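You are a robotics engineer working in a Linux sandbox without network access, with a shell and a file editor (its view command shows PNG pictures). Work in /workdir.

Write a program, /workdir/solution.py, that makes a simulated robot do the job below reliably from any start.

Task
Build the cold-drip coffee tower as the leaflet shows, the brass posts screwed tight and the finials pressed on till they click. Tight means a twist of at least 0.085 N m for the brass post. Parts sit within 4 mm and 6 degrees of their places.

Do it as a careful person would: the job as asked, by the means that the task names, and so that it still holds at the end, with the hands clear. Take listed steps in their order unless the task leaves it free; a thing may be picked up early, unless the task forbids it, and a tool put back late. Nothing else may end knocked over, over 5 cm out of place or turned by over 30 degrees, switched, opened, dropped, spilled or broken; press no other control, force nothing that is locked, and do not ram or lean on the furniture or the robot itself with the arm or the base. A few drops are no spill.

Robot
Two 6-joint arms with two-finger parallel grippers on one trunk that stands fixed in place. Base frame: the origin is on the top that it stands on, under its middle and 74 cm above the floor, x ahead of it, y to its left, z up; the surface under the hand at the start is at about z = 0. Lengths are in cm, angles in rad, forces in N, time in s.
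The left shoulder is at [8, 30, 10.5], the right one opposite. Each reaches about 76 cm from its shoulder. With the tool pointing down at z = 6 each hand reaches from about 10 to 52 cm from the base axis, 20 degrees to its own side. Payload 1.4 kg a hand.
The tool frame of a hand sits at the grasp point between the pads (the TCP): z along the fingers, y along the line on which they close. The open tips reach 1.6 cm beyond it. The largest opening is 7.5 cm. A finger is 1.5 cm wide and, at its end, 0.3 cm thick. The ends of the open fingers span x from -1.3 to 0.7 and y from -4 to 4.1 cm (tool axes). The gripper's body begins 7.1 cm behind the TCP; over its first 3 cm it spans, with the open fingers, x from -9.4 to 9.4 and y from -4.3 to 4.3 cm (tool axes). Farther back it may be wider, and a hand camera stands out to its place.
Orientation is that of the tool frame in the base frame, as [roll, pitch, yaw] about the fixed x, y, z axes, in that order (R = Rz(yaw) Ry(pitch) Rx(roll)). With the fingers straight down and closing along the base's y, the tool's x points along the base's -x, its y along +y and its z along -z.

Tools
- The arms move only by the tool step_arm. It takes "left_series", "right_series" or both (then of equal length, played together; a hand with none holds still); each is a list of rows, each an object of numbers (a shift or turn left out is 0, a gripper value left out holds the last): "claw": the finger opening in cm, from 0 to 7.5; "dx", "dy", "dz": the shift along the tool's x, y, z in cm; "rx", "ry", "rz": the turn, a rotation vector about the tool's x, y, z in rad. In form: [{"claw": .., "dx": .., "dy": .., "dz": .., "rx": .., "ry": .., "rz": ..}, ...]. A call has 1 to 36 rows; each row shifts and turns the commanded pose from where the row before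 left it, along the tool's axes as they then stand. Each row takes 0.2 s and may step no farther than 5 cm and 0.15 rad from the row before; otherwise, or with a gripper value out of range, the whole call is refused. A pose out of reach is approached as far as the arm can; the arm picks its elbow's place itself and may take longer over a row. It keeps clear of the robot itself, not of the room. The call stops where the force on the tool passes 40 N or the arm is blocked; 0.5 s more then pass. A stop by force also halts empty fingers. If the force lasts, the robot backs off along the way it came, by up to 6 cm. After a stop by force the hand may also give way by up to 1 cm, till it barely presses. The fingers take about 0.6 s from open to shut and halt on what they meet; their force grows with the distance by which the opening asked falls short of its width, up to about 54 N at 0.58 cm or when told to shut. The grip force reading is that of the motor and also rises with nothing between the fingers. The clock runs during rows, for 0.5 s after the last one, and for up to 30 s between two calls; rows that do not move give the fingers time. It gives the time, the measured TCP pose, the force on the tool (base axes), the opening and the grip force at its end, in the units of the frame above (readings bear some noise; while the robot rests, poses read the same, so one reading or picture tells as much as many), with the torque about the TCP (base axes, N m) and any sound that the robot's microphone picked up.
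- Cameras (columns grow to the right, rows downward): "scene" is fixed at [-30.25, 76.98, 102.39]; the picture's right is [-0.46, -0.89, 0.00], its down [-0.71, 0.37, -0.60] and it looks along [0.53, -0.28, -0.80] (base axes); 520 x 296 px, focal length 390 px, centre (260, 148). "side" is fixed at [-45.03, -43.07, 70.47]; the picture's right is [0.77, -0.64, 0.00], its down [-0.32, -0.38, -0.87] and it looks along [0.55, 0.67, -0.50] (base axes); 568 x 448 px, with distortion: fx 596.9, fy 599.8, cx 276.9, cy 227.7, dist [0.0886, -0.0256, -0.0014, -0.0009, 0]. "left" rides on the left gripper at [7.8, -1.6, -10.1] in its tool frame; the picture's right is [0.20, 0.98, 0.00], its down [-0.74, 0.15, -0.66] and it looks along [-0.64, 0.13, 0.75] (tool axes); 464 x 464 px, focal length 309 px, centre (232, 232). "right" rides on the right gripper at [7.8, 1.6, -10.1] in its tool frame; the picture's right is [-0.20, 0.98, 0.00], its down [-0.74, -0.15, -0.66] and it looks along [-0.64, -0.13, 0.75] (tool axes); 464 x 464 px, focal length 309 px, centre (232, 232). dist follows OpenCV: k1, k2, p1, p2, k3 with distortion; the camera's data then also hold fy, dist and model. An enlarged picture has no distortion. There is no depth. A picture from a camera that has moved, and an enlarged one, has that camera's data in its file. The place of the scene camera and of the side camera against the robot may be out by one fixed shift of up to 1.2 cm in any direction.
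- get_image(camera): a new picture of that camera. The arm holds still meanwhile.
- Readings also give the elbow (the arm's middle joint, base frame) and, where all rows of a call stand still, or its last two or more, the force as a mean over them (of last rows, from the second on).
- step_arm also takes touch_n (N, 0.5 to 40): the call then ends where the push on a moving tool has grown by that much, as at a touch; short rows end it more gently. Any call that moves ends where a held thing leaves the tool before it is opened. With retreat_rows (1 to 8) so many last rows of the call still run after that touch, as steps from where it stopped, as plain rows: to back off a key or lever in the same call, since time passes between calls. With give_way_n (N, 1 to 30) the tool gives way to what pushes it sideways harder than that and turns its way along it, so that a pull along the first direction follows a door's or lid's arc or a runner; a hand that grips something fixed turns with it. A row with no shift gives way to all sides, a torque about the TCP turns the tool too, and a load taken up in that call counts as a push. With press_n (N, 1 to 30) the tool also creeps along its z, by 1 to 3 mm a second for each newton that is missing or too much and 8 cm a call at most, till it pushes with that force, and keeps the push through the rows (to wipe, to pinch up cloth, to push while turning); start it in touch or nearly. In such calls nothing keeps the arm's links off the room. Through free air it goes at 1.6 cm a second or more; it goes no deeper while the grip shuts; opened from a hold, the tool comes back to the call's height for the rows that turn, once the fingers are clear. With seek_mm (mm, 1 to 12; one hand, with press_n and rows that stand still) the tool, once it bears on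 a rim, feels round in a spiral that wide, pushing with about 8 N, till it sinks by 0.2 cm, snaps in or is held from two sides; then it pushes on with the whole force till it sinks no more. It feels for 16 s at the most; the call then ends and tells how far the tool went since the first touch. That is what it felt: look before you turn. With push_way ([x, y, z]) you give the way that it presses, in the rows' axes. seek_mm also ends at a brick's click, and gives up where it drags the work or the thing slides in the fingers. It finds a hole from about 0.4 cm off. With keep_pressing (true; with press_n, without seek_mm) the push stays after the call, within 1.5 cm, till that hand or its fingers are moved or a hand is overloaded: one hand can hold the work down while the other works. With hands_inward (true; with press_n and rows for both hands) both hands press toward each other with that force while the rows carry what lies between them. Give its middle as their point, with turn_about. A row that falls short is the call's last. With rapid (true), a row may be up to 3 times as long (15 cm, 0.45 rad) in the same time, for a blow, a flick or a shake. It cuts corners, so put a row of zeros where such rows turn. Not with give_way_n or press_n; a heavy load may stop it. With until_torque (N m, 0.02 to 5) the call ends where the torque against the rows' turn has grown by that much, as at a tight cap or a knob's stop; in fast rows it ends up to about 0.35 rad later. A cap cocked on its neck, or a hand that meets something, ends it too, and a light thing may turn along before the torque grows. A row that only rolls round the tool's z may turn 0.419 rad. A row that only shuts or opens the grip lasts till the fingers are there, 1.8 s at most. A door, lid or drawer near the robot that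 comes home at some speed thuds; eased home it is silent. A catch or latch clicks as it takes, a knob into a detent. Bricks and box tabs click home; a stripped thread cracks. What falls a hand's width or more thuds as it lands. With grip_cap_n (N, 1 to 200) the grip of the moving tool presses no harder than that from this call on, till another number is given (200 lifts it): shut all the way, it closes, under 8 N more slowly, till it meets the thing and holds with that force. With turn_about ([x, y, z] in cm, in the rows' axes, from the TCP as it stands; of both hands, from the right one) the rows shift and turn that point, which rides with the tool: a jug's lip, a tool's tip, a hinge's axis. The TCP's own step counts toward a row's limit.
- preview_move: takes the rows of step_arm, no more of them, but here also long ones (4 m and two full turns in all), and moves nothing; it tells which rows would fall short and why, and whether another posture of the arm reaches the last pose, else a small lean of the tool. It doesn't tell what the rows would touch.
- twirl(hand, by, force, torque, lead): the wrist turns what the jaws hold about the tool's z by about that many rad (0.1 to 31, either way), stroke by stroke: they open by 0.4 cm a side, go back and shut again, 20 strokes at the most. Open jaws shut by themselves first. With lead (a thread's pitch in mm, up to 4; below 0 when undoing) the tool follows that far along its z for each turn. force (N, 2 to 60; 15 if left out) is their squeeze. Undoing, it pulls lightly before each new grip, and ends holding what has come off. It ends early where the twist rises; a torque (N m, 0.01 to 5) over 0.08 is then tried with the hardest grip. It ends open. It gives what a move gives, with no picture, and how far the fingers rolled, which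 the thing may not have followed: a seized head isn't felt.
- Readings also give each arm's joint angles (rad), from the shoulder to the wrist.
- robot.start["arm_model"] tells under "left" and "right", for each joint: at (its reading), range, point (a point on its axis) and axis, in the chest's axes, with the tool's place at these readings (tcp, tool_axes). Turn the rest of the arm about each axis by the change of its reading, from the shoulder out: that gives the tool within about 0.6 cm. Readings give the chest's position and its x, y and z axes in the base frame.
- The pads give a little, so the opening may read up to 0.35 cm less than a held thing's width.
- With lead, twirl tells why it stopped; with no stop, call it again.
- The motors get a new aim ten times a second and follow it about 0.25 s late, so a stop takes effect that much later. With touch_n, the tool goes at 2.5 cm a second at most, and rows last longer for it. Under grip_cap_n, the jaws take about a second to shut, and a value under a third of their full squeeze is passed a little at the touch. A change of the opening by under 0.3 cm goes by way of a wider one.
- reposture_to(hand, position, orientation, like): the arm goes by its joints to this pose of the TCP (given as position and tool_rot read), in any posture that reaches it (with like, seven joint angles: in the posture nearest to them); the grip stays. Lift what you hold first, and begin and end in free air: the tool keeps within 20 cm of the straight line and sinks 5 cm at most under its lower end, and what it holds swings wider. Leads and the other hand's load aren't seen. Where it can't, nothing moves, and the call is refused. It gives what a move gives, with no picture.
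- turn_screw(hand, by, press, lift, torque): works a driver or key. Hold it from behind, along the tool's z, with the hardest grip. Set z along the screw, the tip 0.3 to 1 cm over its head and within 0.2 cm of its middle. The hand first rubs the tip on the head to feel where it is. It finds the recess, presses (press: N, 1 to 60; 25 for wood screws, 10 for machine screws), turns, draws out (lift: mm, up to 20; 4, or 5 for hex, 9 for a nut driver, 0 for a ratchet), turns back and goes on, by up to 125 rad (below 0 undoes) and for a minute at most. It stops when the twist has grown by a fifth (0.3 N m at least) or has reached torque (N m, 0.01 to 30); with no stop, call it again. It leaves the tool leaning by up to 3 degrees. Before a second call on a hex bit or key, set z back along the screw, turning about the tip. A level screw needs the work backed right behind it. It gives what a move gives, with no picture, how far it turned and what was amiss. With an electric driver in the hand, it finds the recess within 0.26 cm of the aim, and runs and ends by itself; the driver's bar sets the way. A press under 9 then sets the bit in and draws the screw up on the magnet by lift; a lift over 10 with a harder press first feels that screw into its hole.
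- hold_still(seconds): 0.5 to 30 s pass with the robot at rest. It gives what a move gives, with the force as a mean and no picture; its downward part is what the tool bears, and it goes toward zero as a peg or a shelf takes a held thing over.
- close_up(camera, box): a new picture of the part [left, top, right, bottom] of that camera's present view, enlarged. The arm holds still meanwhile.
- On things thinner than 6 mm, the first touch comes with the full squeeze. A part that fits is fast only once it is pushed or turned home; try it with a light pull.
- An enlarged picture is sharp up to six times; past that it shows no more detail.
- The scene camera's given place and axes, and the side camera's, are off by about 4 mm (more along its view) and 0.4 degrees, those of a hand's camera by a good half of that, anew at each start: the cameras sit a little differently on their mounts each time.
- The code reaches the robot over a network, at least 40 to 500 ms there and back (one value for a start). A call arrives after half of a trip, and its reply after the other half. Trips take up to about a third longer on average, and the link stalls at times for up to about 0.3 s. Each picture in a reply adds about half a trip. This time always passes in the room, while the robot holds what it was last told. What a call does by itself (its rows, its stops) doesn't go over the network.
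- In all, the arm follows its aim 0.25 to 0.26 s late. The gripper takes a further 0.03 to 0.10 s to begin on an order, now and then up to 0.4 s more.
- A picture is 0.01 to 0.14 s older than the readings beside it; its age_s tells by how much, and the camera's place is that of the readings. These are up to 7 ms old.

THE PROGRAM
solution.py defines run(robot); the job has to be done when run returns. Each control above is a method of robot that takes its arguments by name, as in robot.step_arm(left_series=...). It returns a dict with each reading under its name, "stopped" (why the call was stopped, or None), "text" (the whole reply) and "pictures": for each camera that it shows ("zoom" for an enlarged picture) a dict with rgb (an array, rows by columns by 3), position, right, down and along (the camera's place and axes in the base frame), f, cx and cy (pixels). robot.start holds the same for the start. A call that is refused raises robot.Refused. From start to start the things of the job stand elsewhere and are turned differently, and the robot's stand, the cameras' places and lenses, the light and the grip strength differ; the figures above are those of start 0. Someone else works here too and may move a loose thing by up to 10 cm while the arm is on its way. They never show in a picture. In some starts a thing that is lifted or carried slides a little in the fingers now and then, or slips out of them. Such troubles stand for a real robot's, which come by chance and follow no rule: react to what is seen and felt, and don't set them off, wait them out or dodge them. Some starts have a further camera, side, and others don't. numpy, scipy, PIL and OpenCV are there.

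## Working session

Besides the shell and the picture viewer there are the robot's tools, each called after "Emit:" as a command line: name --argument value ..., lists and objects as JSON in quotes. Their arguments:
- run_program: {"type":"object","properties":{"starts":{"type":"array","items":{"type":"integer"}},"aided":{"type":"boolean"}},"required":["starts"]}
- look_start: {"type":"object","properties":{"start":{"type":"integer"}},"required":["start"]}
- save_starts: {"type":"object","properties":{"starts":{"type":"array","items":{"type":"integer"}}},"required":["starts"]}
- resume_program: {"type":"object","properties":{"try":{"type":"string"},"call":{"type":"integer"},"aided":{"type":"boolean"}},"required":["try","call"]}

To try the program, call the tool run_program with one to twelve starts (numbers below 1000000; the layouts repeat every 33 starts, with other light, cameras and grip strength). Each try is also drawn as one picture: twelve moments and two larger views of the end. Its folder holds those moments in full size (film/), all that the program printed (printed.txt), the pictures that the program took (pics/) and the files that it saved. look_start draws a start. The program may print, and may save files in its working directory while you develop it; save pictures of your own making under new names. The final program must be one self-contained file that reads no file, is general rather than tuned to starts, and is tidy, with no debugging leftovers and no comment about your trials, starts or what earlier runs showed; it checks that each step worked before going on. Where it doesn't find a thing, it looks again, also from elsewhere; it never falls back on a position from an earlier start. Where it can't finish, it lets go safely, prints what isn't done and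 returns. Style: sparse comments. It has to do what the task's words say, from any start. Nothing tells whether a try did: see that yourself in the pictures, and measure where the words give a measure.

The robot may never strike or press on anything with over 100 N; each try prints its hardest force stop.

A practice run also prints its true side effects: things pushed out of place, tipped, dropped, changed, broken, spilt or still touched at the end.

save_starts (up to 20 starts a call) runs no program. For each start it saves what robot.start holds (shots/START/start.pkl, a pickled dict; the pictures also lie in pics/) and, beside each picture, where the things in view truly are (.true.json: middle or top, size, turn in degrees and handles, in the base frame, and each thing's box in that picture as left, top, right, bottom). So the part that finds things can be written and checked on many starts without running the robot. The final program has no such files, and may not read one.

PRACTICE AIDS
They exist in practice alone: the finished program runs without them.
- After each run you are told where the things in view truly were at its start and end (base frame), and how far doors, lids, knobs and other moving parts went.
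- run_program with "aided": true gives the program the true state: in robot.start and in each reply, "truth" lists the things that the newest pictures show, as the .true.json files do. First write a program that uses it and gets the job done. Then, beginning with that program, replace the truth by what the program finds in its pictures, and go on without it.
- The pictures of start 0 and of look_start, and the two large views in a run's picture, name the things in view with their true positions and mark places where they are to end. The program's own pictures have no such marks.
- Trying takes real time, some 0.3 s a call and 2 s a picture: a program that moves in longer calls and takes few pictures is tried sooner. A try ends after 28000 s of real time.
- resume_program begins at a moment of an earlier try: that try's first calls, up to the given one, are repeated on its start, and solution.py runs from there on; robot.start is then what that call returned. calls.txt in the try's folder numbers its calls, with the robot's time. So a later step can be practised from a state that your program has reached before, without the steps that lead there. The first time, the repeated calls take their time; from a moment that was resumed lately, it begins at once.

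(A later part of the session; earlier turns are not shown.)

```bash
cd /workdir; cat src/e_plan.py src/f_bench.py
```

```text
# ---------------------------------------------------------------- keeping clear

def surface(kind):
    rings = []
    for x, y, z0, z1, r0, r1, bore, _ in SHAPES[kind]:
        wall = [(r0 + (r1 - r0) * u, z0 + (z1 - z0) * u) for u in np.linspace(0, 1, int(z1 - z0 + 1.9))]
        top = [(r, z1) for r in np.arange(bore, r1 - 0.2, 1.3)]
        rings += [np.c_[[x, y] + circle(r, n), np.full(n, z)] for r, z in wall + top for n in [int(6 * r + 5)]]
    return np.vstack(rings)


def hull_of(kind):
    return Block([(*p, z) for s in SHAPES[kind] for z in s[2:4] for p in s[:2] + circle(s[4] * 1.02, 16)])


SURFACE, HULL = {kind: surface(kind) for kind in SHAPES}, {kind: hull_of(kind) for kind in SHAPES}
PLATES = np.array([(x, y * s, 0.5) for x in range(2, 10) for y in range(20, 41) for s in (1, -1)], float)
PROBES = np.array([(0, 0, 8), (9, 0, -11), (-9, 0, -7), (0, 7, 0), (0, -7, 0)], float)
ROOMY, FAR, CRUISE = 1.8, 5.0, 7.4


def robot_points(blocks):
    return np.vstack([apply(M, block.samples) for block, M in blocks])


class Space:
    """What one arm has to keep clear of: the things, the table, the rest of the robot and the fence."""

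    def __init__(self, arm, things, robot, fence, spare):
        self.arm, self.side, self.fence, self.spare = arm, arm.side, fence, spare
        self.points, self.radii = np.vstack([things, robot]), np.r_[np.zeros(len(things)), np.full(len(robot), 2.5)]
        self.squares = (self.points ** 2).sum(1)
        self.stand, self.offsets = arm.errors(links(arm.side, arm.q))
        self.to_arm = inverse(self.stand)

    def frames(self, q):
        return [self.stand @ M for M in links(self.side, q + self.offsets)]

    def aim(self, M):
        q = joints_for(self.side, self.to_arm @ M)
        return None if q is None or not usable(q - self.offsets, self.spare) else q - self.offsets

    def clearance(self, q, width, load=None, ground=0.0):
        """The least distance of the arm and its load, a (kind, pose in the tool's frame), from anything."""
        frames = self.frames(q)
        pieces = arm_blocks(self.side, frames, width)
        hand = pieces[:-4] + ([(HULL[load[0]], frames[6] @ load[1])] if load else [])
        pieces = hand + pieces[-3:]
        corners = [apply(M, block.corners) for block, M in pieces]
        beyond = (np.vstack(corners)[:, :2] @ self.fence[:, :2].T + self.fence[:, 2]).max()
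        least = min(FAR, 6.5 - beyond, np.vstack(corners[:-3] + corners[-1:])[:, 2].min() - ground)
        own = np.vstack([self.arm.foot - np.outer(range(-2, 10, 2), UP), apply(frames[1], np.outer(range(4, 28, 3), UP))])
        centres = np.array([M[:3, :3] @ block.centre + M[:3, 3] for block, M in pieces])
        squares = self.squares - 2 * centres @ self.points.T + (centres ** 2).sum(1)[:, None]
        for k, (block, M) in enumerate(pieces):
            near = np.flatnonzero(squares[k] < (block.radius + least + 2.5) ** 2)
            if len(near):
                least = min(least, (block.distance((self.points[near] - M[:3, 3]) @ M[:3, :3]) - self.radii[near]).min())
            if k < len(hand):
                least = min(least, block.distance((own - M[:3, 3]) @ M[:3, :3]).min() - 5)
        return least

    def column(self, M, pivot, heights, plumb):
        """Tool poses and joint angles straight up from M. Above plumb the tool may lean about pivot to stay in reach."""
        way, lean = [], 0.0
        for height in heights:
            while (q := self.aim(pose := raised(about(pivot, -lean * M[:3, 1]) @ M, height))) is None:
                lean += 3 * DEG
                if height <= plumb or lean > 40 * DEG:
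                    return None
            way.append((pose, q))
        return way

    def route(self, goal, width, load=None, ground=0.0):
        """A clear path from where the arm stands, as a list of joint angles, or None."""
        def probes(q):
            return apply(links(self.side, q)[6], PROBES)

        def gap(a, b):
            return norm(a - b, axis=-1).max(-1)

        def spare(q):
            needed = min(ROOMY, *[room - 0.3 + 0.15 * gap(probes(q), p) for room, p in ends])
            return self.clearance(q, width, load, ground) - needed if usable(q, -0.03) else -1

        def free(a, b):
            length = sum(itertools.starmap(gap, itertools.pairwise(probes(q) for q in np.linspace(a, b, 5)))) + 1e-6
            if length > 8 and spare((a + b) / 2) < 0:
                return False
            u = 0.5 / length
            while u < 1:
                room = spare(a + u * (b - a))
                if room < 0:
                    return False
                u += (room + 0.9) / length
            return True

        def shortened(path):
            for i, j in sorted(itertools.combinations(range(len(path)), 2), key=lambda pair: pair[0] - pair[1]):
                if j > i + 1 and free(path[i], path[j]):
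                    return shortened(path[:i + 1] + path[j:])
            return path

        start = self.arm.q
        ends = [(self.clearance(q, width, load, ground), probes(q)) for q in (start, goal)]
        if free(start, goal):
            return [start, goal]
        rng, trees = np.random.default_rng(0), [[[start]], [[goal]]]
        for turn in range(700):
            tree, other = trees[turn % 2], trees[1 - turn % 2]
            stem = tree[rng.integers(len(tree))] if turn % 3 else [start + rng.random() * (goal - start)]
            q = self.near(stem[-1], rng, 3 + 14 * rng.random())
            if q is None or spare(q) < 0.2:
                continue
            stem = min(tree, key=lambda path: travel(path[-1], q))
            if free(stem[-1], q):
                tree.append(stem + [q])
                link = min(other, key=lambda path: travel(path[-1], q))
                if free(q, link[-1]):
                    path = tree[-1] + link[::-1]
                    return shortened(path[::-1] if turn % 2 else path)
        return None

    def near(self, q, rng, distance):
        """A random pose near that of q, mostly higher up and nearer to the foot."""
        M = self.frames(q)[6]
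        inward = unit((self.arm.foot - M[:3, 3]) * [1, 1, 0])
        shift = distance * (0.55 * rng.normal(size=3) + 0.6 * UP + 0.3 * inward)
        M = at(shift) @ about(M[:3, 3], UP * rng.normal() * distance * 0.025) @ M
        way = self.column(about(M[:3, 3], M[:3, 1] * rng.normal() * distance * 0.015) @ M, M[:3, 3], [0], -1)
        return way and way[0][1]


def usable(q, spare):
    """Within the joints' ranges, and with the wrist well away from the first joint's axis."""
    pitch = q[1] + q[2]
    wrist = 2 + UPPER_ARM * np.sin(q[1]) + FOREARM @ (np.cos(pitch), 0, np.sin(pitch)) + WRIST * np.cos(pitch + q[3])
    return slack(q) > spare and wrist > 7 and abs(q[4]) < 1.35 and q[2] > -1.15


def travel(a, b):
    return norm((a - b) * [1.3, 1.3, 1, 0.7, 0.6, 0.5])


def paced(side, path, step, turn):
    """Joint angles, one for each row, at most step cm and turn rad apart and slower where a leg begins and ends.

    Each leg of the path is given by its end or by all of its points."""
    rows, last = [], path[0]
    for leg in path[1:]:
        leg = np.vstack([last, leg]) if np.ndim(leg) == 2 else np.linspace(last, leg, 9)
        poses = [links(side, q)[6] for q in leg]
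        steps = [max(norm(B[:3, 3] - A[:3, 3]) / step, norm(rotvec(A[:3, :3].T @ B[:3, :3])) / turn, 1e-6)
                 for A, B in itertools.pairwise(poses)]
        total = sum(steps)
        shares = np.r_[0.5, np.ones(int(total)), 0.5, 0.2] if total > 0.6 else np.ones(1)
        marks = np.cumsum(shares) / shares.sum() * total
        rows += list(np.array([np.interp(marks, np.r_[0, np.cumsum(steps)], angles) for angles in leg.T]).T)
        last = leg[-1]
    return rows


# ---------------------------------------------------------------- the bench

class Trouble(Exception):
    """Something did not go as planned."""


class Blocked(Trouble):
    """A move was stopped."""


class Part(Node):
    """A part that is missing, loose, held or built."""

    def __init__(self, est, kind):
        super().__init__(est, kind, np.eye(4), np.ones(6))
        self.state, self.ever_seen, self.matched, self.doubts, self.sharpest, self.fits = 'missing', False, False, 0, np.inf, {}
        self.width, self.way, self.turned, self.sightings = 0.0, None, 0.0, 0

    def middle(self):
        return apply(self.pose(), UP * HEIGHT[self.kind] / 2)


LOOSE_KINDS = ['base', 'deck', 'deck', 'collar', 'lid', *GLASSES, 'spreader', 'filter', 'finial', 'finial', 'finial']
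ALIKE = {kind: family for family in (GLASSES, ('spreader', 'filter')) for kind in family}
BOLTED = ('base', 'deck')
SLIDE = np.array([0.5, 0.04, 0.5, 1.5 * DEG, 7 * DEG, 1.5 * DEG])
REACHED = (SPOTS[:, 0] > -5) & (np.min([norm(SPOTS[:, :2] - foot_of(side)[:2], axis=1) for side in SIDES], 0) < 68)


def trial(picture, M, members, others, blocks, yaw=0):
    """Fits (kind, place) members of a frame near M to one picture, apart from the estimate. Returns outlines and pose."""
    est, picture = Filter(), copy.copy(picture)
    picture.camera = Node(est, 'camera', picture.camera.pose(), np.zeros(6))
    holder = Node(est, 'holder', M, spread(1.5, 0.03, 0.3, yaw))
    nodes = [Node(est, kind, at(place), spread(0.05, 0, 0, 0), holder) for kind, place in members]

    def outlines():
        hiding = others + [(node, node.pose()) for node in nodes]
        return [line for line in (Outline(picture, node, hiding, blocks) for node in nodes) if len(line.uv) >= 8]

    return fit_outlines(est, outlines, (est.x.copy(), est.P.copy()), (4, 3))[0], holder.pose()


def bolt_yaw(picture, part, others, blocks):
    """The turn of the base or a deck at which its three studs or holes fit best, or None if that is not plain."""
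    M, C = part.pose(), picture.camera.pose()
    eye, yaws, scores = C[:3, 3], np.arange(0, 360, 1.5) * DEG, []
    _, _, z0, z1, r, _, _, _ = SHAPES[part.kind][-1]
    if z1 > z0:
        across = unit(np.cross(UP, eye - M[:3, 3]))
        offsets = np.array([s * r * across + z * UP for s in (1, -1) for z in np.linspace(z0 + 0.15, z1 - 0.15, 4)])
        way = np.tile(UP, (8, 1))
    else:
        offsets, way = np.c_[circle(r, 8), np.full(8, z1)], np.c_[circle(1, 8)[:, ::-1] * [-1, 1], np.zeros(8)]
    X = (M[:3, 3] + 5.5 * np.c_[np.cos(yaws), np.sin(yaws), 0 * yaws][:, None] + offsets).reshape(-1, 3)
    uv = picture.project(X, C)[0]
    along = picture.project(X + 0.01 * np.tile(way, (len(yaws), 1)), C)[0] - uv
    seen = picture.inside(uv) & unhidden(X, eye, blocks, 0.2)
    for other, N in others:
        if other is not part:
            seen &= ~hidden_by(other.kind, apply(inverse(N), X), apply(inverse(N), eye))
    x, y = np.clip(uv, 0, picture.size - 1).astype(int).T
    strength = np.where(seen, picture.edge_maps(1)[direction_bin(along[:, ::-1] * [-1, 1]), y, x], 0)
    scores = strength.reshape(3, -1, 8).mean(2).sum(0)
    best = np.argmax(scores)
    rival = scores[np.abs(wrap(yaws[:len(scores)] - yaws[best], 120 * DEG)) > 12 * DEG].max()
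    return yaws[best] if scores[best] > max(0.9, 1.5 * rival) else None


class Bench:
    """What is known of the robot and the things, and the ways to move and to look."""

    def __init__(self, robot):
        self.robot, self.est = robot, Filter()
        self.arms = {side: Arm(self.est, side, robot.start) for side in SIDES}
        self.parts = [Part(self.est, kind) for kind in LOOSE_KINDS + [kind for kind, _ in RACK]]
        self.rack, self.base = Part(self.est, 'rack'), self.parts[0]
        self.in_rack = dict(zip(self.parts[len(LOOSE_KINDS):], RACK))
        self.cameras, self.views, self.table, self.rests, self.heard = {}, {}, {}, [], ''
        for name, data in robot.start['pictures'].items():
            self.add_camera(name, data)
        self.unseen = np.ones(len(SPOTS))
        self.rng = np.random.default_rng(0)
        self.known_free = [(x, 30 * s) for x in (-14, 6) for s in (1, -1)]
        self.known_free += [p for arm in self.arms.values() for p in arm.foot[:2] + circle(6, 8)]
        self.known_free += [p for arm in self.arms.values() for p in arm.position()[:2] + circle(4, 8)]

    def add_camera(self, name, data):
        if name in SIDES:
            local, sigma = inverse(self.arms[name].reading) @ camera_pose(data), [0.15, 0.15, 0.3, 0.005, 0.004, 0.004]
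        else:
            local, sigma = camera_pose(data), spread(0.9, 0.9, 0.4, 0.4)
        self.cameras[name] = Node(self.est, 'camera', local, sigma, self.arms.get(name))
        self.views[name] = Picture(self.cameras[name], data)

    def known(self):
        return [part for part in self.parts if part.state != 'missing']

    def missing(self):
        return [part for part in self.parts if part.state == 'missing']

    def blocks(self):
        return [piece for arm in self.arms.values() for piece in arm.blocks()] + [(block, np.eye(4)) for block in MAST]

    def other(self, arm):
        return self.arms['left' if arm.side == 'right' else 'right']

    # -------- moving

    def space(self, arm, without=(), alone=False, spare=0.06):
        """What the arm has to keep clear of; alone leaves out the other arm, which can make way."""
        things = [part for part in self.parts + [self.rack] if part.ever_seen and part.state != 'held']
        points = [apply(part.pose(), SURFACE[part.kind]) for part in things if part not in without]
        other = self.other(arm).blocks()
        robot = robot_points((other[-4:-3] if alone else other) + [(block, np.eye(4)) for block in MAST])
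        discs = [part.position()[:2] + circle(max(RADIUS[part.kind], 4), 8) for part in things]
        fence = ConvexHull(np.vstack(discs + [self.known_free])).equations
        return Space(arm, np.vstack(points + self.rests + [PLATES]), robot, fence, spare)

    def ground(self):
        """The height to travel above, since things may have been moved or not yet found."""
        return max([CRUISE] + [HEIGHT[part.kind] + STANDS_AT.get(part.kind, 0) for part in self.missing()])

    def call(self, name, **arguments):
        reply = getattr(self.robot, name)(**arguments)
        self.heard += reply['text']
        for arm in self.arms.values():
            arm.read(reply)
        return reply

    def play(self, arm, path, step=4.3, turn=0.135, claw=None, free=True, rest=0, **options):
        """Moves through the joint angles of path. Returns why it was stopped, if that was asked for by options."""
        rows = arm.rows(paced(arm.side, [arm.q] + list(path), step, turn)) + [{'dx': 0.0}] * rest
        if claw is not None:
            rows[0]['claw'] = float(claw)
        for chunk in np.array_split(np.array(rows), (len(rows) + 35) // 36):
            reply = self.call('step_arm', **{arm.side + '_series': list(chunk)}, **options)
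            if reply['stopped'] or 'out of reach' in reply['text']:
                arm.lose_command()
                self.check_load(arm)
                if options and reply['stopped']:
< truncated lines 306-353 >
...  goals = [q for q in map(space.aim, poses) if q is not None and space.clearance(q, arm.width) > ROOMY]
        best = max(goals + [arm.q], key=lambda q: min(room(q), 30) - 2 * travel(q, arm.q))
        if room(best) > room(arm.q) + 2:
            self.go(arm, best)

    # -------- looking

    def snap(self, name, box=None):
        if box is None:
            return self.robot.get_image(camera=name)['pictures'][name]
        return self.robot.close_up(camera=name, box=[int(round(edge)) for edge in box])['pictures']['zoom']

    def look(self, arm, points=None):
        """Looks with a hand's camera, at all that it sees or closely at these points."""
        box = None
        if points is not None:
            view = self.views[arm.side]
            uv = np.clip(view.project(points)[0], 0, view.size)
            size = np.clip(np.ptp(uv, axis=0).max(), view.size.min() / 2.5, view.size.min())
            corner = np.clip((uv.min(0) + uv.max(0) - size) / 2, 0, view.size - size)
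            box = np.r_[corner, corner + size] if size < 0.8 * view.size.min() else None
        data = self.snap(arm.side, box)
        if arm.side not in self.cameras:
            self.add_camera(arm.side, data)
        return self.study(arm.side, data)

    def overview(self, name, weights):
        """Looks over the table in enlarged pictures of a fixed camera."""
        view = self.views[name]
        uv, depth = view.project(SPOTS + 2 * UP)
        wanted = view.inside(uv, 0) & (weights > 0.05 * weights.max()) & (depth > 10)
        if not wanted.any():
            return
        size = view.size / np.clip(np.median(depth[wanted]) / view.focal[0] / 0.14, 1.5, 4)
        low, high = np.maximum(uv[wanted].min(0) - 12, 0), np.minimum(uv[wanted].max(0) + 12, view.size)
        low = np.minimum(low, view.size - size)
        edges = [np.linspace(a, max(a, b - n), int(max(b - a - n, 0) / (n - 3) + 1.8)) for a, b, n in zip(low, high, size)]
        boxes = [np.r_[corner, corner + size] for corner in map(np.array, itertools.product(*edges))]
        tiles = [self.snap(name, box) for box in boxes if ((uv[wanted] > box[:2]) & (uv[wanted] < box[2:])).all(1).any()]
        if tiles:
            self.study(name, stitched(tiles))

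    def study(self, name, data):
        """Corrects the estimate by a picture and finds in it what is missing or has moved. Returns the outlines by part."""
        picture, est, blocks, known = Picture(self.cameras[name], data), self.est, self.blocks(), self.known()
        eye = picture.camera.position()
        coarseness = {part: norm(part.middle() - eye) / picture.focal[0] for part in known}
        if name in SIDES and self.arms[name].load:
            self.notice_slide(picture, self.arms[name].load, blocks)
        before, sure = (est.x.copy(), est.P.copy()), self.sure_of(picture.camera)
        lines = track(est, [(picture, part) for part in known if coarseness[part] < 0.3], known, blocks)
        plain = [line for line in lines if len(line.uv) > 0.7 * line.whole]
        if not sure and sum(line.quality > 0.6 for line in lines) < max(2, 0.5 * len(plain)):
            est.x, est.P = before
            if len(known) > 2:
                return {}
        for part in self.parts:
            part.matched = any(line.part is part and line.quality >= 0.42 for line in lines)
            part.sightings += part.matched
        for line in plain:
            if line.part.state == 'loose' and coarseness[line.part] < 0.2:
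                line.part.doubts = 0 if line.part.matched else line.part.doubts + 1
        if any(part.matched for part in self.in_rack):
            for part in self.in_rack:
                part.doubts = 0
        wanted = [part for part in self.parts if part.state == 'missing' or any(line.part is part for line in plain) and part.doubts]
        if wanted:
            self.discover(name, picture, wanted, blocks)
        for part in self.known():
            if part.state == 'loose' and part.doubts > 1:
                self.lose(part)
            elif part.state == 'loose' and part.matched and (part.kind in ALIKE or part.kind in BOLTED):
                self.identify(picture, part, blocks)
        return {line.part: line for line in lines}

    def notice_slide(self, picture, part, blocks):
        """Lets a held part have slid in the fingers if that fits the picture better."""
        x, P, qualities = self.est.x, self.est.P, []
        for sigma in (0 * SLIDE, SLIDE):
            self.est.x, self.est.P = x.copy(), P.copy()
            part.loosen(sigma, at(PINCH))
            qualities.append(sum(line.quality for line in track(self.est, [(picture, part)], self.known(), blocks)))
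        self.est.x, self.est.P = x, P
        if qualities[1] > qualities[0] + 0.04:
            part.loosen(SLIDE, at(PINCH))

    def doubt(self, part):
        part.doubts += 1
        if part.doubts > 1:
            self.lose(part)

    def sure_of(self, camera):
        J = camera.jacobian()[3:]
        return np.trace(J @ self.est.P @ J.T) < (1.5 * DEG) ** 2

    def lose(self, part):
        for member in self.in_rack if part in self.in_rack else [part]:
            member.state, member.doubts, member.sharpest, member.way = 'missing', 0, np.inf, None
            member.ever_seen = member.sightings > 1
        self.unseen = np.maximum(self.unseen, 1 if part.ever_seen else 0.3)

    def discover(self, name, picture, wanted, blocks):
        def others():
            return [(part, part.pose()) for part in self.known() if part not in wanted]

        eye, (uv, depth) = picture.camera.position(), picture.project(SPOTS)
        shown = picture.inside(uv, 12) & (depth > 5) & REACHED
        shown[shown] = unhidden(SPOTS[shown], eye, blocks, 1.0)
        tints = tint(picture.smooth[tuple(uv[shown].astype(int).T[::-1])])
        tints = tints[(np.abs(tints[:, :2] - (0.08, -0.25)) < 0.15).all(1)]
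        if len(tints) > 15:
            self.table[name] = np.median(tints, 0)
        if name not in self.table:
            return
        scan, found = Scan(picture, blocks, self.table[name], REACHED), []
        racked = [part for part in self.in_rack if part in wanted]
        members = [self.in_rack[part] for part in racked]
        for M in scan.rack_poses(members) if racked else []:
            lines, M = trial(picture, M, members, others(), blocks, 5)
            if sum(line.quality > 0.6 for line in lines) >= max(0.55 * len(members), 1):
                self.rack.reset(None, M, spread(3, 0.03, 0.2, 5))
                self.rack.ever_seen = True
                for part in racked:
                    part.reset(self.rack, at(self.in_rack[part][1]), spread(0.08, 0.04, 0.6, 0))
                    part.state = 'loose'
                found += racked
                wanted = [part for part in wanted if part not in racked]
        sightings = []
        for kind in {kind for part in wanted if part not in self.in_rack for kind in ALIKE.get(part.kind, [part.kind])}:
            for peak in scan.peaks(kind, 7 if kind == 'finial' else 4):
                score = scan.scores(kind)[tuple(np.round((peak[:2, 3] - CORNER) / STEP).astype(int))]
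                lines, M = trial(picture, peak, [(kind, (0, 0, 0))], others(), blocks)
                if lines and lines[0].quality > 0.58 and lines[0].quality + score > 1.13 and len(lines[0].uv) > 0.55 * lines[0].whole:
                    sightings.append((lines[0].quality + score + (kind in BOLTED), kind, M))
        for _, kind, M in sorted(sightings, key=lambda sighting: -sighting[0]):
            fitting = [part for part in wanted if part not in self.in_rack and kind in ALIKE.get(part.kind, [part.kind])]
            taken = any(norm((N - M)[:2, 3]) < RADIUS[kind] + RADIUS[part.kind] - 0.5 for part, N in others() if part.state == 'loose')
            lines = trial(picture, M, [(kind, (0, 0, 0))], others(), blocks)[0] if fitting and not taken else []
            if lines and len(lines[0].uv) > 0.55 * lines[0].whole:
                part = min(fitting, key=lambda part: norm((part.pose() - M)[:2, 3]) if part.ever_seen else 12 + (part.kind != kind))
                if part.state == 'missing' or norm((part.pose() - M)[:2, 3]) < 15:
                    part.reset(None, at(M[:3, 3], yaw_of(part.pose())), spread(3, 0.03, 0.3, 0))
                    part.state, part.sharpest, part.fits = 'loose', np.inf, {kind: 1e-3}
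                    self.relabel(part)
                    found.append(part)
                    wanted = [other for other in wanted if other is not part]
        for part in found:
            part.ever_seen, part.matched, part.doubts = True, True, 0
        if found:
            track(self.est, [(picture, part) for part in found], self.known(), blocks, search=False)
        self.unseen[shown] *= 0.6
        shown &= picture.inside(uv, 3 * picture.focal[0] / np.maximum(depth[:, None], 5))
        shown[shown] = unhidden(SPOTS[shown], eye, blocks, 2.5)
        for part, M in others():
            shown[shown] = ~hidden_by(part.kind, apply(inverse(M), SPOTS[shown]), apply(inverse(M), eye), -1.0)
        self.unseen[shown] *= np.interp(norm(SPOTS[shown] - eye, axis=1) / picture.focal[0], (0.15, 0.3), (0.12, 1))

    def identify(self, picture, part, blocks):
        """Tells parts that look alike apart, and finds the turn of studs and holes, in the sharpest picture so far."""
        coarseness = max(norm(part.middle() - picture.camera.position()) / picture.focal[0], 0.06)
        if coarseness > 0.8 * part.sharpest:
            return
        others = [(other, other.pose()) for other in self.known() if other is not part]
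        if part.kind in BOLTED:
            yaw = bolt_yaw(picture, part, others, blocks) if coarseness < 0.2 else None
            if yaw is not None:
                turn = wrap(yaw - yaw_of(part.pose()), 120 * DEG)
                if part.sharpest == np.inf or abs(turn) > 3 * DEG:
                    part.reset(None, part.pose() @ at((0, 0, 0), turn), spread(1, 0.03, 0.3, 2.5))
                    track(self.est, [(picture, part)], self.known(), blocks, search=False)
                part.sharpest = coarseness
            return
        fits = {kind: trial(picture, part.pose(), [(kind, (0, 0, 0))], others, blocks)[0] for kind in ALIKE[part.kind]}
        if all(lines and len(lines[0].uv) > 0.7 * lines[0].whole for lines in fits.values()):
            part.sharpest, part.fits = coarseness, {kind: lines[0].quality / coarseness for kind, lines in fits.items()}
            self.relabel(part)

    def relabel(self, part):
        family = [other for other in self.parts if other.kind in ALIKE.get(part.kind, ()) and other.state in ('loose', 'missing')]
        kinds = [other.kind for other in family]
        gains = [[other.fits.get(kind, 0) for kind in kinds] for other in family]
        for other, k in zip(family, linear_sum_assignment(gains, maximize=True)[1] if family else []):
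            if other.kind != kinds[k]:
                other.kind = kinds[k]
                other.loosen(spread(0.5, 0, 0, 0))

    def likely(self):
        """How likely a missing part is at each spot of the table."""
        def near(parts, reach):
            around = np.array([part.position()[:2] for part in parts] or [(35, 0)])
            weights = REACHED * (np.exp(-(norm(SPOTS[:, None, :2] - around, axis=2).min(1) / reach) ** 2) + 0.01)
            return weights / weights.sum()

        weights = sum(near([part], 14) if part.ever_seen else near(self.known(), 22) for part in self.missing() or [self.base])
        for part in self.known():
            weights *= norm((SPOTS - part.position())[:, :2], axis=1) > RADIUS[part.kind] + 2 * (part in self.in_rack) + 1
        return 200 * weights * self.unseen

    def peek(self, arms, points, weights, farthest=60):
        """Takes a hand's camera to where it sees most of the weighted points, and looks."""
        def gain(arm, space, q, blocks):
            frames = space.frames(q)
            C = frames[6] @ self.cameras[arm.side].relative()
            uv, depth = self.views[arm.side].project(points, C)
            distance = norm(points - C[:3, 3], axis=1)
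            shown = self.views[arm.side].inside(uv, 30) & (depth > 13) & (distance < farthest)
            if blocks is None:
                shown &= uv[:, 1] < 0.62 * self.views[arm.side].size[1]
            else:
                shown[shown] = unhidden(points[shown], C[:3, 3], arm_blocks(arm.side, frames, arm.width) + blocks, 0.6)
            return weights[shown] @ (1.4 - distance[shown] / farthest) / (1 + 0.1 * travel(q, arm.q))

        choices, ground, weights = [], self.ground(), np.ones(len(points)) if weights is None else weights
        for arm in arms:
            space, goals = self.space(arm), []
            for a, r, z, turn, lean in self.rng.uniform((-2, 17, 12, -1.4, -0.1), (2, 36, 30, 1.4, 0.6), (500, 5)):
                goals.append(space.aim(hand_pose(arm.foot * [1, 1, 0] + rz(a) @ (r, 0, z), a + turn, lean)))
            goals = sorted((q for q in goals if q is not None), key=lambda q: -gain(arm, space, q, None))
            clear = itertools.islice((q for q in goals if space.clearance(q, arm.width, None, ground) > ROOMY + 0.5), 8)
            blocks = self.other(arm).blocks() + [(block, np.eye(4)) for block in MAST]
            choices += [(gain(arm, space, q, blocks), arm, q) for q in clear]
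        for _, arm, q in sorted(choices, key=lambda choice: -choice[0])[:4]:
            try:
                self.go(arm, q)
            except Trouble:
                continue
            return self.look(arm)
        return {}

    def search(self, done, patience=26):
        """Looks from one place after another till done(). Tells whether it came to that."""
        fixed = [name for name in self.cameras if name not in SIDES]
        for attempt in range(patience):
            if done():
                return True
            if attempt % 6 == 4:
                self.overview(fixed[(attempt // 6 + 1) % len(fixed)], self.likely())
            else:
                self.peek([arm for arm in self.arms.values() if not arm.load], SPOTS, self.likely())
        return done()

    def survey(self):
        """Finds all the parts and learns the errors of both arms."""
        for arm in self.arms.values():
            self.play(arm, [arm.q - (0, 0.22, 0, 0, 0, 0)], claw=OPEN)
        for name in self.cameras:
            if name not in SIDES and len(self.known()) < 10:
                self.overview(name, REACHED * (SPOTS[:, 0] < 66))
        for arm in self.arms.values():
            self.look(arm)
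        for _ in range(2):
            for arm in self.arms.values():
                known, spots = [part.middle() for part in self.known()], self.likely() * bool(self.missing())
                self.peek([arm], np.vstack([SPOTS] + known), np.r_[spots, np.full(len(known), 0.3 if self.sure_of(arm) else 5)], 70)
        self.search(lambda: not self.missing(), 14)
```

```bash
cd /workdir; sed -n 135,200p src/f_bench.py; cat src/g_grip.py
```

```text
        rows = arm.rows(paced(arm.side, [arm.q] + list(path), step, turn)) + [{'dx': 0.0}] * rest
        if claw is not None:
            rows[0]['claw'] = float(claw)
        for chunk in np.array_split(np.array(rows), (len(rows) + 35) // 36):
            reply = self.call('step_arm', **{arm.side + '_series': list(chunk)}, **options)
            if reply['stopped'] or 'out of reach' in reply['text']:
                arm.lose_command()
                self.check_load(arm)
                if options and reply['stopped']:
                    return reply['stopped']
                raise Blocked(f'the {arm.side} arm was stopped: {reply["stopped"] or "out of reach"}')
        self.check_load(arm)
        if free and norm((arm.reading - arm.expected)[:3, 3]) < (1.0 if arm.free_moves > 1 else 2.5):
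            arm.learn_command()
        return None

    def check_load(self, arm):
        part = arm.load
        if part and arm.width < 0.5 * part.width:
            where = part.position()
            arm.load, part.state = None, 'missing'
            part.reset(None, at((*where[:2], 0)), spread(5, 0.03, 0.3, 0))
            raise Trouble(f'the {part.kind} slipped out of the fingers')

    def claw(self, arm, opening, force=None):
        self.call('step_arm', **{arm.side + '_series': [{'claw': float(opening)}]}, **({'grip_cap_n': force} if force else {}))

    def follow(self, arm, poses, step=1.5, turn=0.1, **options):
        """Moves the tool through true poses, on straight lines."""
        path, A = [], arm.pose()
        for B in poses:
            count = int(max(norm((B - A)[:3, 3]) / step, norm(rotvec(A[:3, :3].T @ B[:3, :3])) / turn) * 2) + 1
            path += [arm.aim(between(A, B, u)) for u in np.linspace(0, 1, count + 1)[1:]]
            A = B
        if any(q is None or slack(q) < -0.01 for q in path):
            raise Trouble(f'a pose is out of the {arm.side} arm\'s reach')
        return self.play(arm, [np.array(path)], step, turn, **options)

    def go(self, arm, goal, opening=None):
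        """Moves to the joint angles goal by a clear way."""
        load = arm.load and (arm.load.kind, arm.load.relative())
        path = self.space(arm).route(goal, max(arm.width, opening or 0), load, self.ground())
        if path is None:
            raise Trouble(f'no clear way for the {arm.side} arm')
        self.play(arm, path[1:], claw=opening)

    def make_way(self, arm, places):
        """Parks the arm away from these places, unless it is well away from them."""
        def room(q):
            points = np.array([M[:3, 3] for M in space.frames(q)[2:]] + list(apply(space.frames(q)[6], PROBES)))
            return norm(points[:, None, :2] - np.array(places)[:, :2], axis=2).min()

        space = self.space(arm)
        if room(arm.q) > 24:
            return
        poses = [hand_pose(arm.foot * [1, 1, 0] + rz(a) @ (r, 0, 22), a, 15 * DEG) for a in np.arange(-100, 101, 10) * DEG for r in (20, 24)]
        goals = [q for q in map(space.aim, poses) if q is not None and space.clearance(q, arm.width) > ROOMY]
        best = max(goals + [arm.q], key=lambda q: min(room(q), 30) - 2 * travel(q, arm.q))
        if room(best) > room(arm.q) + 2:
            self.go(arm, best)

    # -------- looking

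    def snap(self, name, box=None):
        if box is None:
            return self.robot.get_image(camera=name)['pictures'][name]


# ---------------------------------------------------------------- grips and places

# the height of the fingertips over the part's bottom, and its width between them
GRIPS = {
    'brass': (6.4, 1.7), 'black': (6.4, 1.7), 'valve': (7.55, 0.98), 'finial': (0.45, 1.8), 'filter': (2.85, 1.08),
    'collar': (0.8, 5.6), 'spreader': (0.8, 4.8), 'lid': (0.8, 5.8), 'beaker': (6.2, 5.6), 'narrow': (3.7, 4.8),
    'wide': (4.3, 5.8), 'deck': (0.15, 5.2),
}
# heights over the seat: where the part enters something, where it is let go, where it is free; and how far the fingers open
SEATS = {
    'brass': ([0.82], 0, 6.7, 1.6), 'beaker': ([1.15], 0, 14.0, 0.9), 'collar': ([0.7], 0, 7.3, 0.9),
    'deck': ([2.6], 0, 4.6, 2.0), 'narrow': ([1.55], 0, 5.0, 1.6), 'filter': ([4.8], 0.8, 6.6, 0.6),
    'spreader': ([0.7], 0, 2.8, 1.4), 'black': ([1.6], 0, 6.0, 1.4), 'finial': ([1.2], 0.2, 3.3, 1.4),
    'wide': ([1.75], 0, 5.0, 1.4), 'valve': ([1.7], 0, 7.9, 1.4), 'lid': ([3.2, 0.7], 0, 4.8, 1.4),
}
TIPS = [(-0.6, 0, 1.6), (0.7, 0, 1.6)]
LEANS = np.array([-8, 0, 4, 10, 16, 22, 28, 34, 40, 45, 50, 56]) * DEG
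HEADINGS = np.arange(0, 360, 6) * DEG
HOVER, THREAD, TOUCH = 0.45, 0.33, 8


def grip_of(kind, lean, side=0):
    """The tool's pose in the frame of the part. A deck is held by its rim and its middle hole, on either side."""
    M = hand_pose((0, 0, 0), 0, lean)
    return at((-apply(M, PINCH)[0], 4.5 * side, GRIPS[kind][0] - apply(M, TIPS)[:, 2].min())) @ M


def grips_of(kind):
    if kind == 'deck':
        return [(lean, grip_of(kind, lean, side)) for lean in LEANS[1:] for side in (1, -1)]
    return [(lean, grip_of(kind, lean)) for lean in LEANS]


class Place:
    """Where a part rests, given in a parent's frame, and the way up from there."""

    def __init__(self, kind, parent, offset, way=None):
        self.kind, self.parent, self.offset = kind, parent, np.array(offset, float)
        self.entries, self.floor, self.top, gap = self.way = way or SEATS[kind]
        self.opening, self.plumb = min(GRIPS[kind][1] + gap, OPEN), self.entries[0] + HOVER + 0.1

    def point(self):
        M = self.parent.pose() if self.parent else np.eye(4)
        return np.r_[apply(M, self.offset + UP * self.entries[-1])[:2], apply(M, self.offset)[2]]

    def heights(self):
        stages = np.linspace(self.floor, self.plumb, int(self.plumb / 2) + 2), np.linspace(self.plumb, self.top, int(self.top / 2) + 2)
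        return np.r_[stages[0], stages[1][1:]]


def open_way(kind, z, depth):
    """The way up from a place that is not on the tower."""
    return [depth], 0, max(CRUISE + ROOMY - z, HEIGHT[kind] - GRIPS[kind][0] + ROOMY), 2.4


def place_of(part):
    return Place(part.kind, part, (0, 0, 0), part.way or open_way(part.kind, part.position()[2], 1.7 if part.parent else 0.3))


class Station:
    """One way for a hand to hold a part at a place and to rise from it."""

    def __init__(self, space, place, heading, grip, point=None):
        self.space, self.arm, self.place, self.heading, self.grip = space, space.arm, place, heading, grip
        point, self.heights = place.point() if point is None else point, place.heights()
        M = at(point, heading - heading_of(grip)) @ grip
        self.way, self.cost = space.column(M, point, self.heights, place.plumb), np.inf
        if self.way:
            self.poses, self.top = [pose for pose, _ in self.way], self.way[-1][1]
            q = self.way[0][1]
            self.cost = (5 * max(0.2 - slack(q), 0) + 0.25 * (q[4] ** 2 + q[5] ** 2) + (norm((point - self.arm.foot)[:2]) / 50) ** 2
                         + norm(rotvec(M[:3, :3].T @ self.poses[-1][:3, :3])))
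            if place.kind == 'finial' and place.way is SEATS['finial']:
                self.cost += 20 * max(0.06 - slack(pushing(q, space.frames(q), point, 28)), 0)

    def price(self):
        """The cost, with that of passing close to things."""
        rooms = []
        for height, (_, q) in zip(self.heights, self.way or []):
            load = (self.place.kind, inverse(self.grip)) if height > self.place.plumb + 0.5 else None
            rooms.append(self.space.clearance(q, self.place.opening, load))
            if rooms[-1] < 0.1:
                return np.inf
        short = np.maximum(1.4 - np.array(rooms or [0]), 0) ** 2
        return self.cost + 2 * short.mean() + 2 * short.max()


def stations(space, place, grip, headings):
    """Those that are in reach, by their number among the headings."""
    point = place.point()
    facing = np.abs(wrap(headings - bearing(space.side, point))) < 2.3
    found = {k: Station(space, place, headings[k], grip, point) for k in np.flatnonzero(facing)}
    return {k: station for k, station in found.items() if station.way}


def cheapest(options):
    """Of (extra cost, stations) options, the stations that cost least in all, or None."""
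    best, least = None, np.inf
    for bound, extra, chosen in sorted(((extra + sum(s.cost for s in chosen), extra, chosen) for extra, chosen in options),
                                       key=lambda option: option[0]):
        if bound >= least:
            break
        for station in chosen[::-1]:
            bound += station.price - station.cost
            if bound >= least:
                break
        else:
            best, least = chosen, bound
    return best
```

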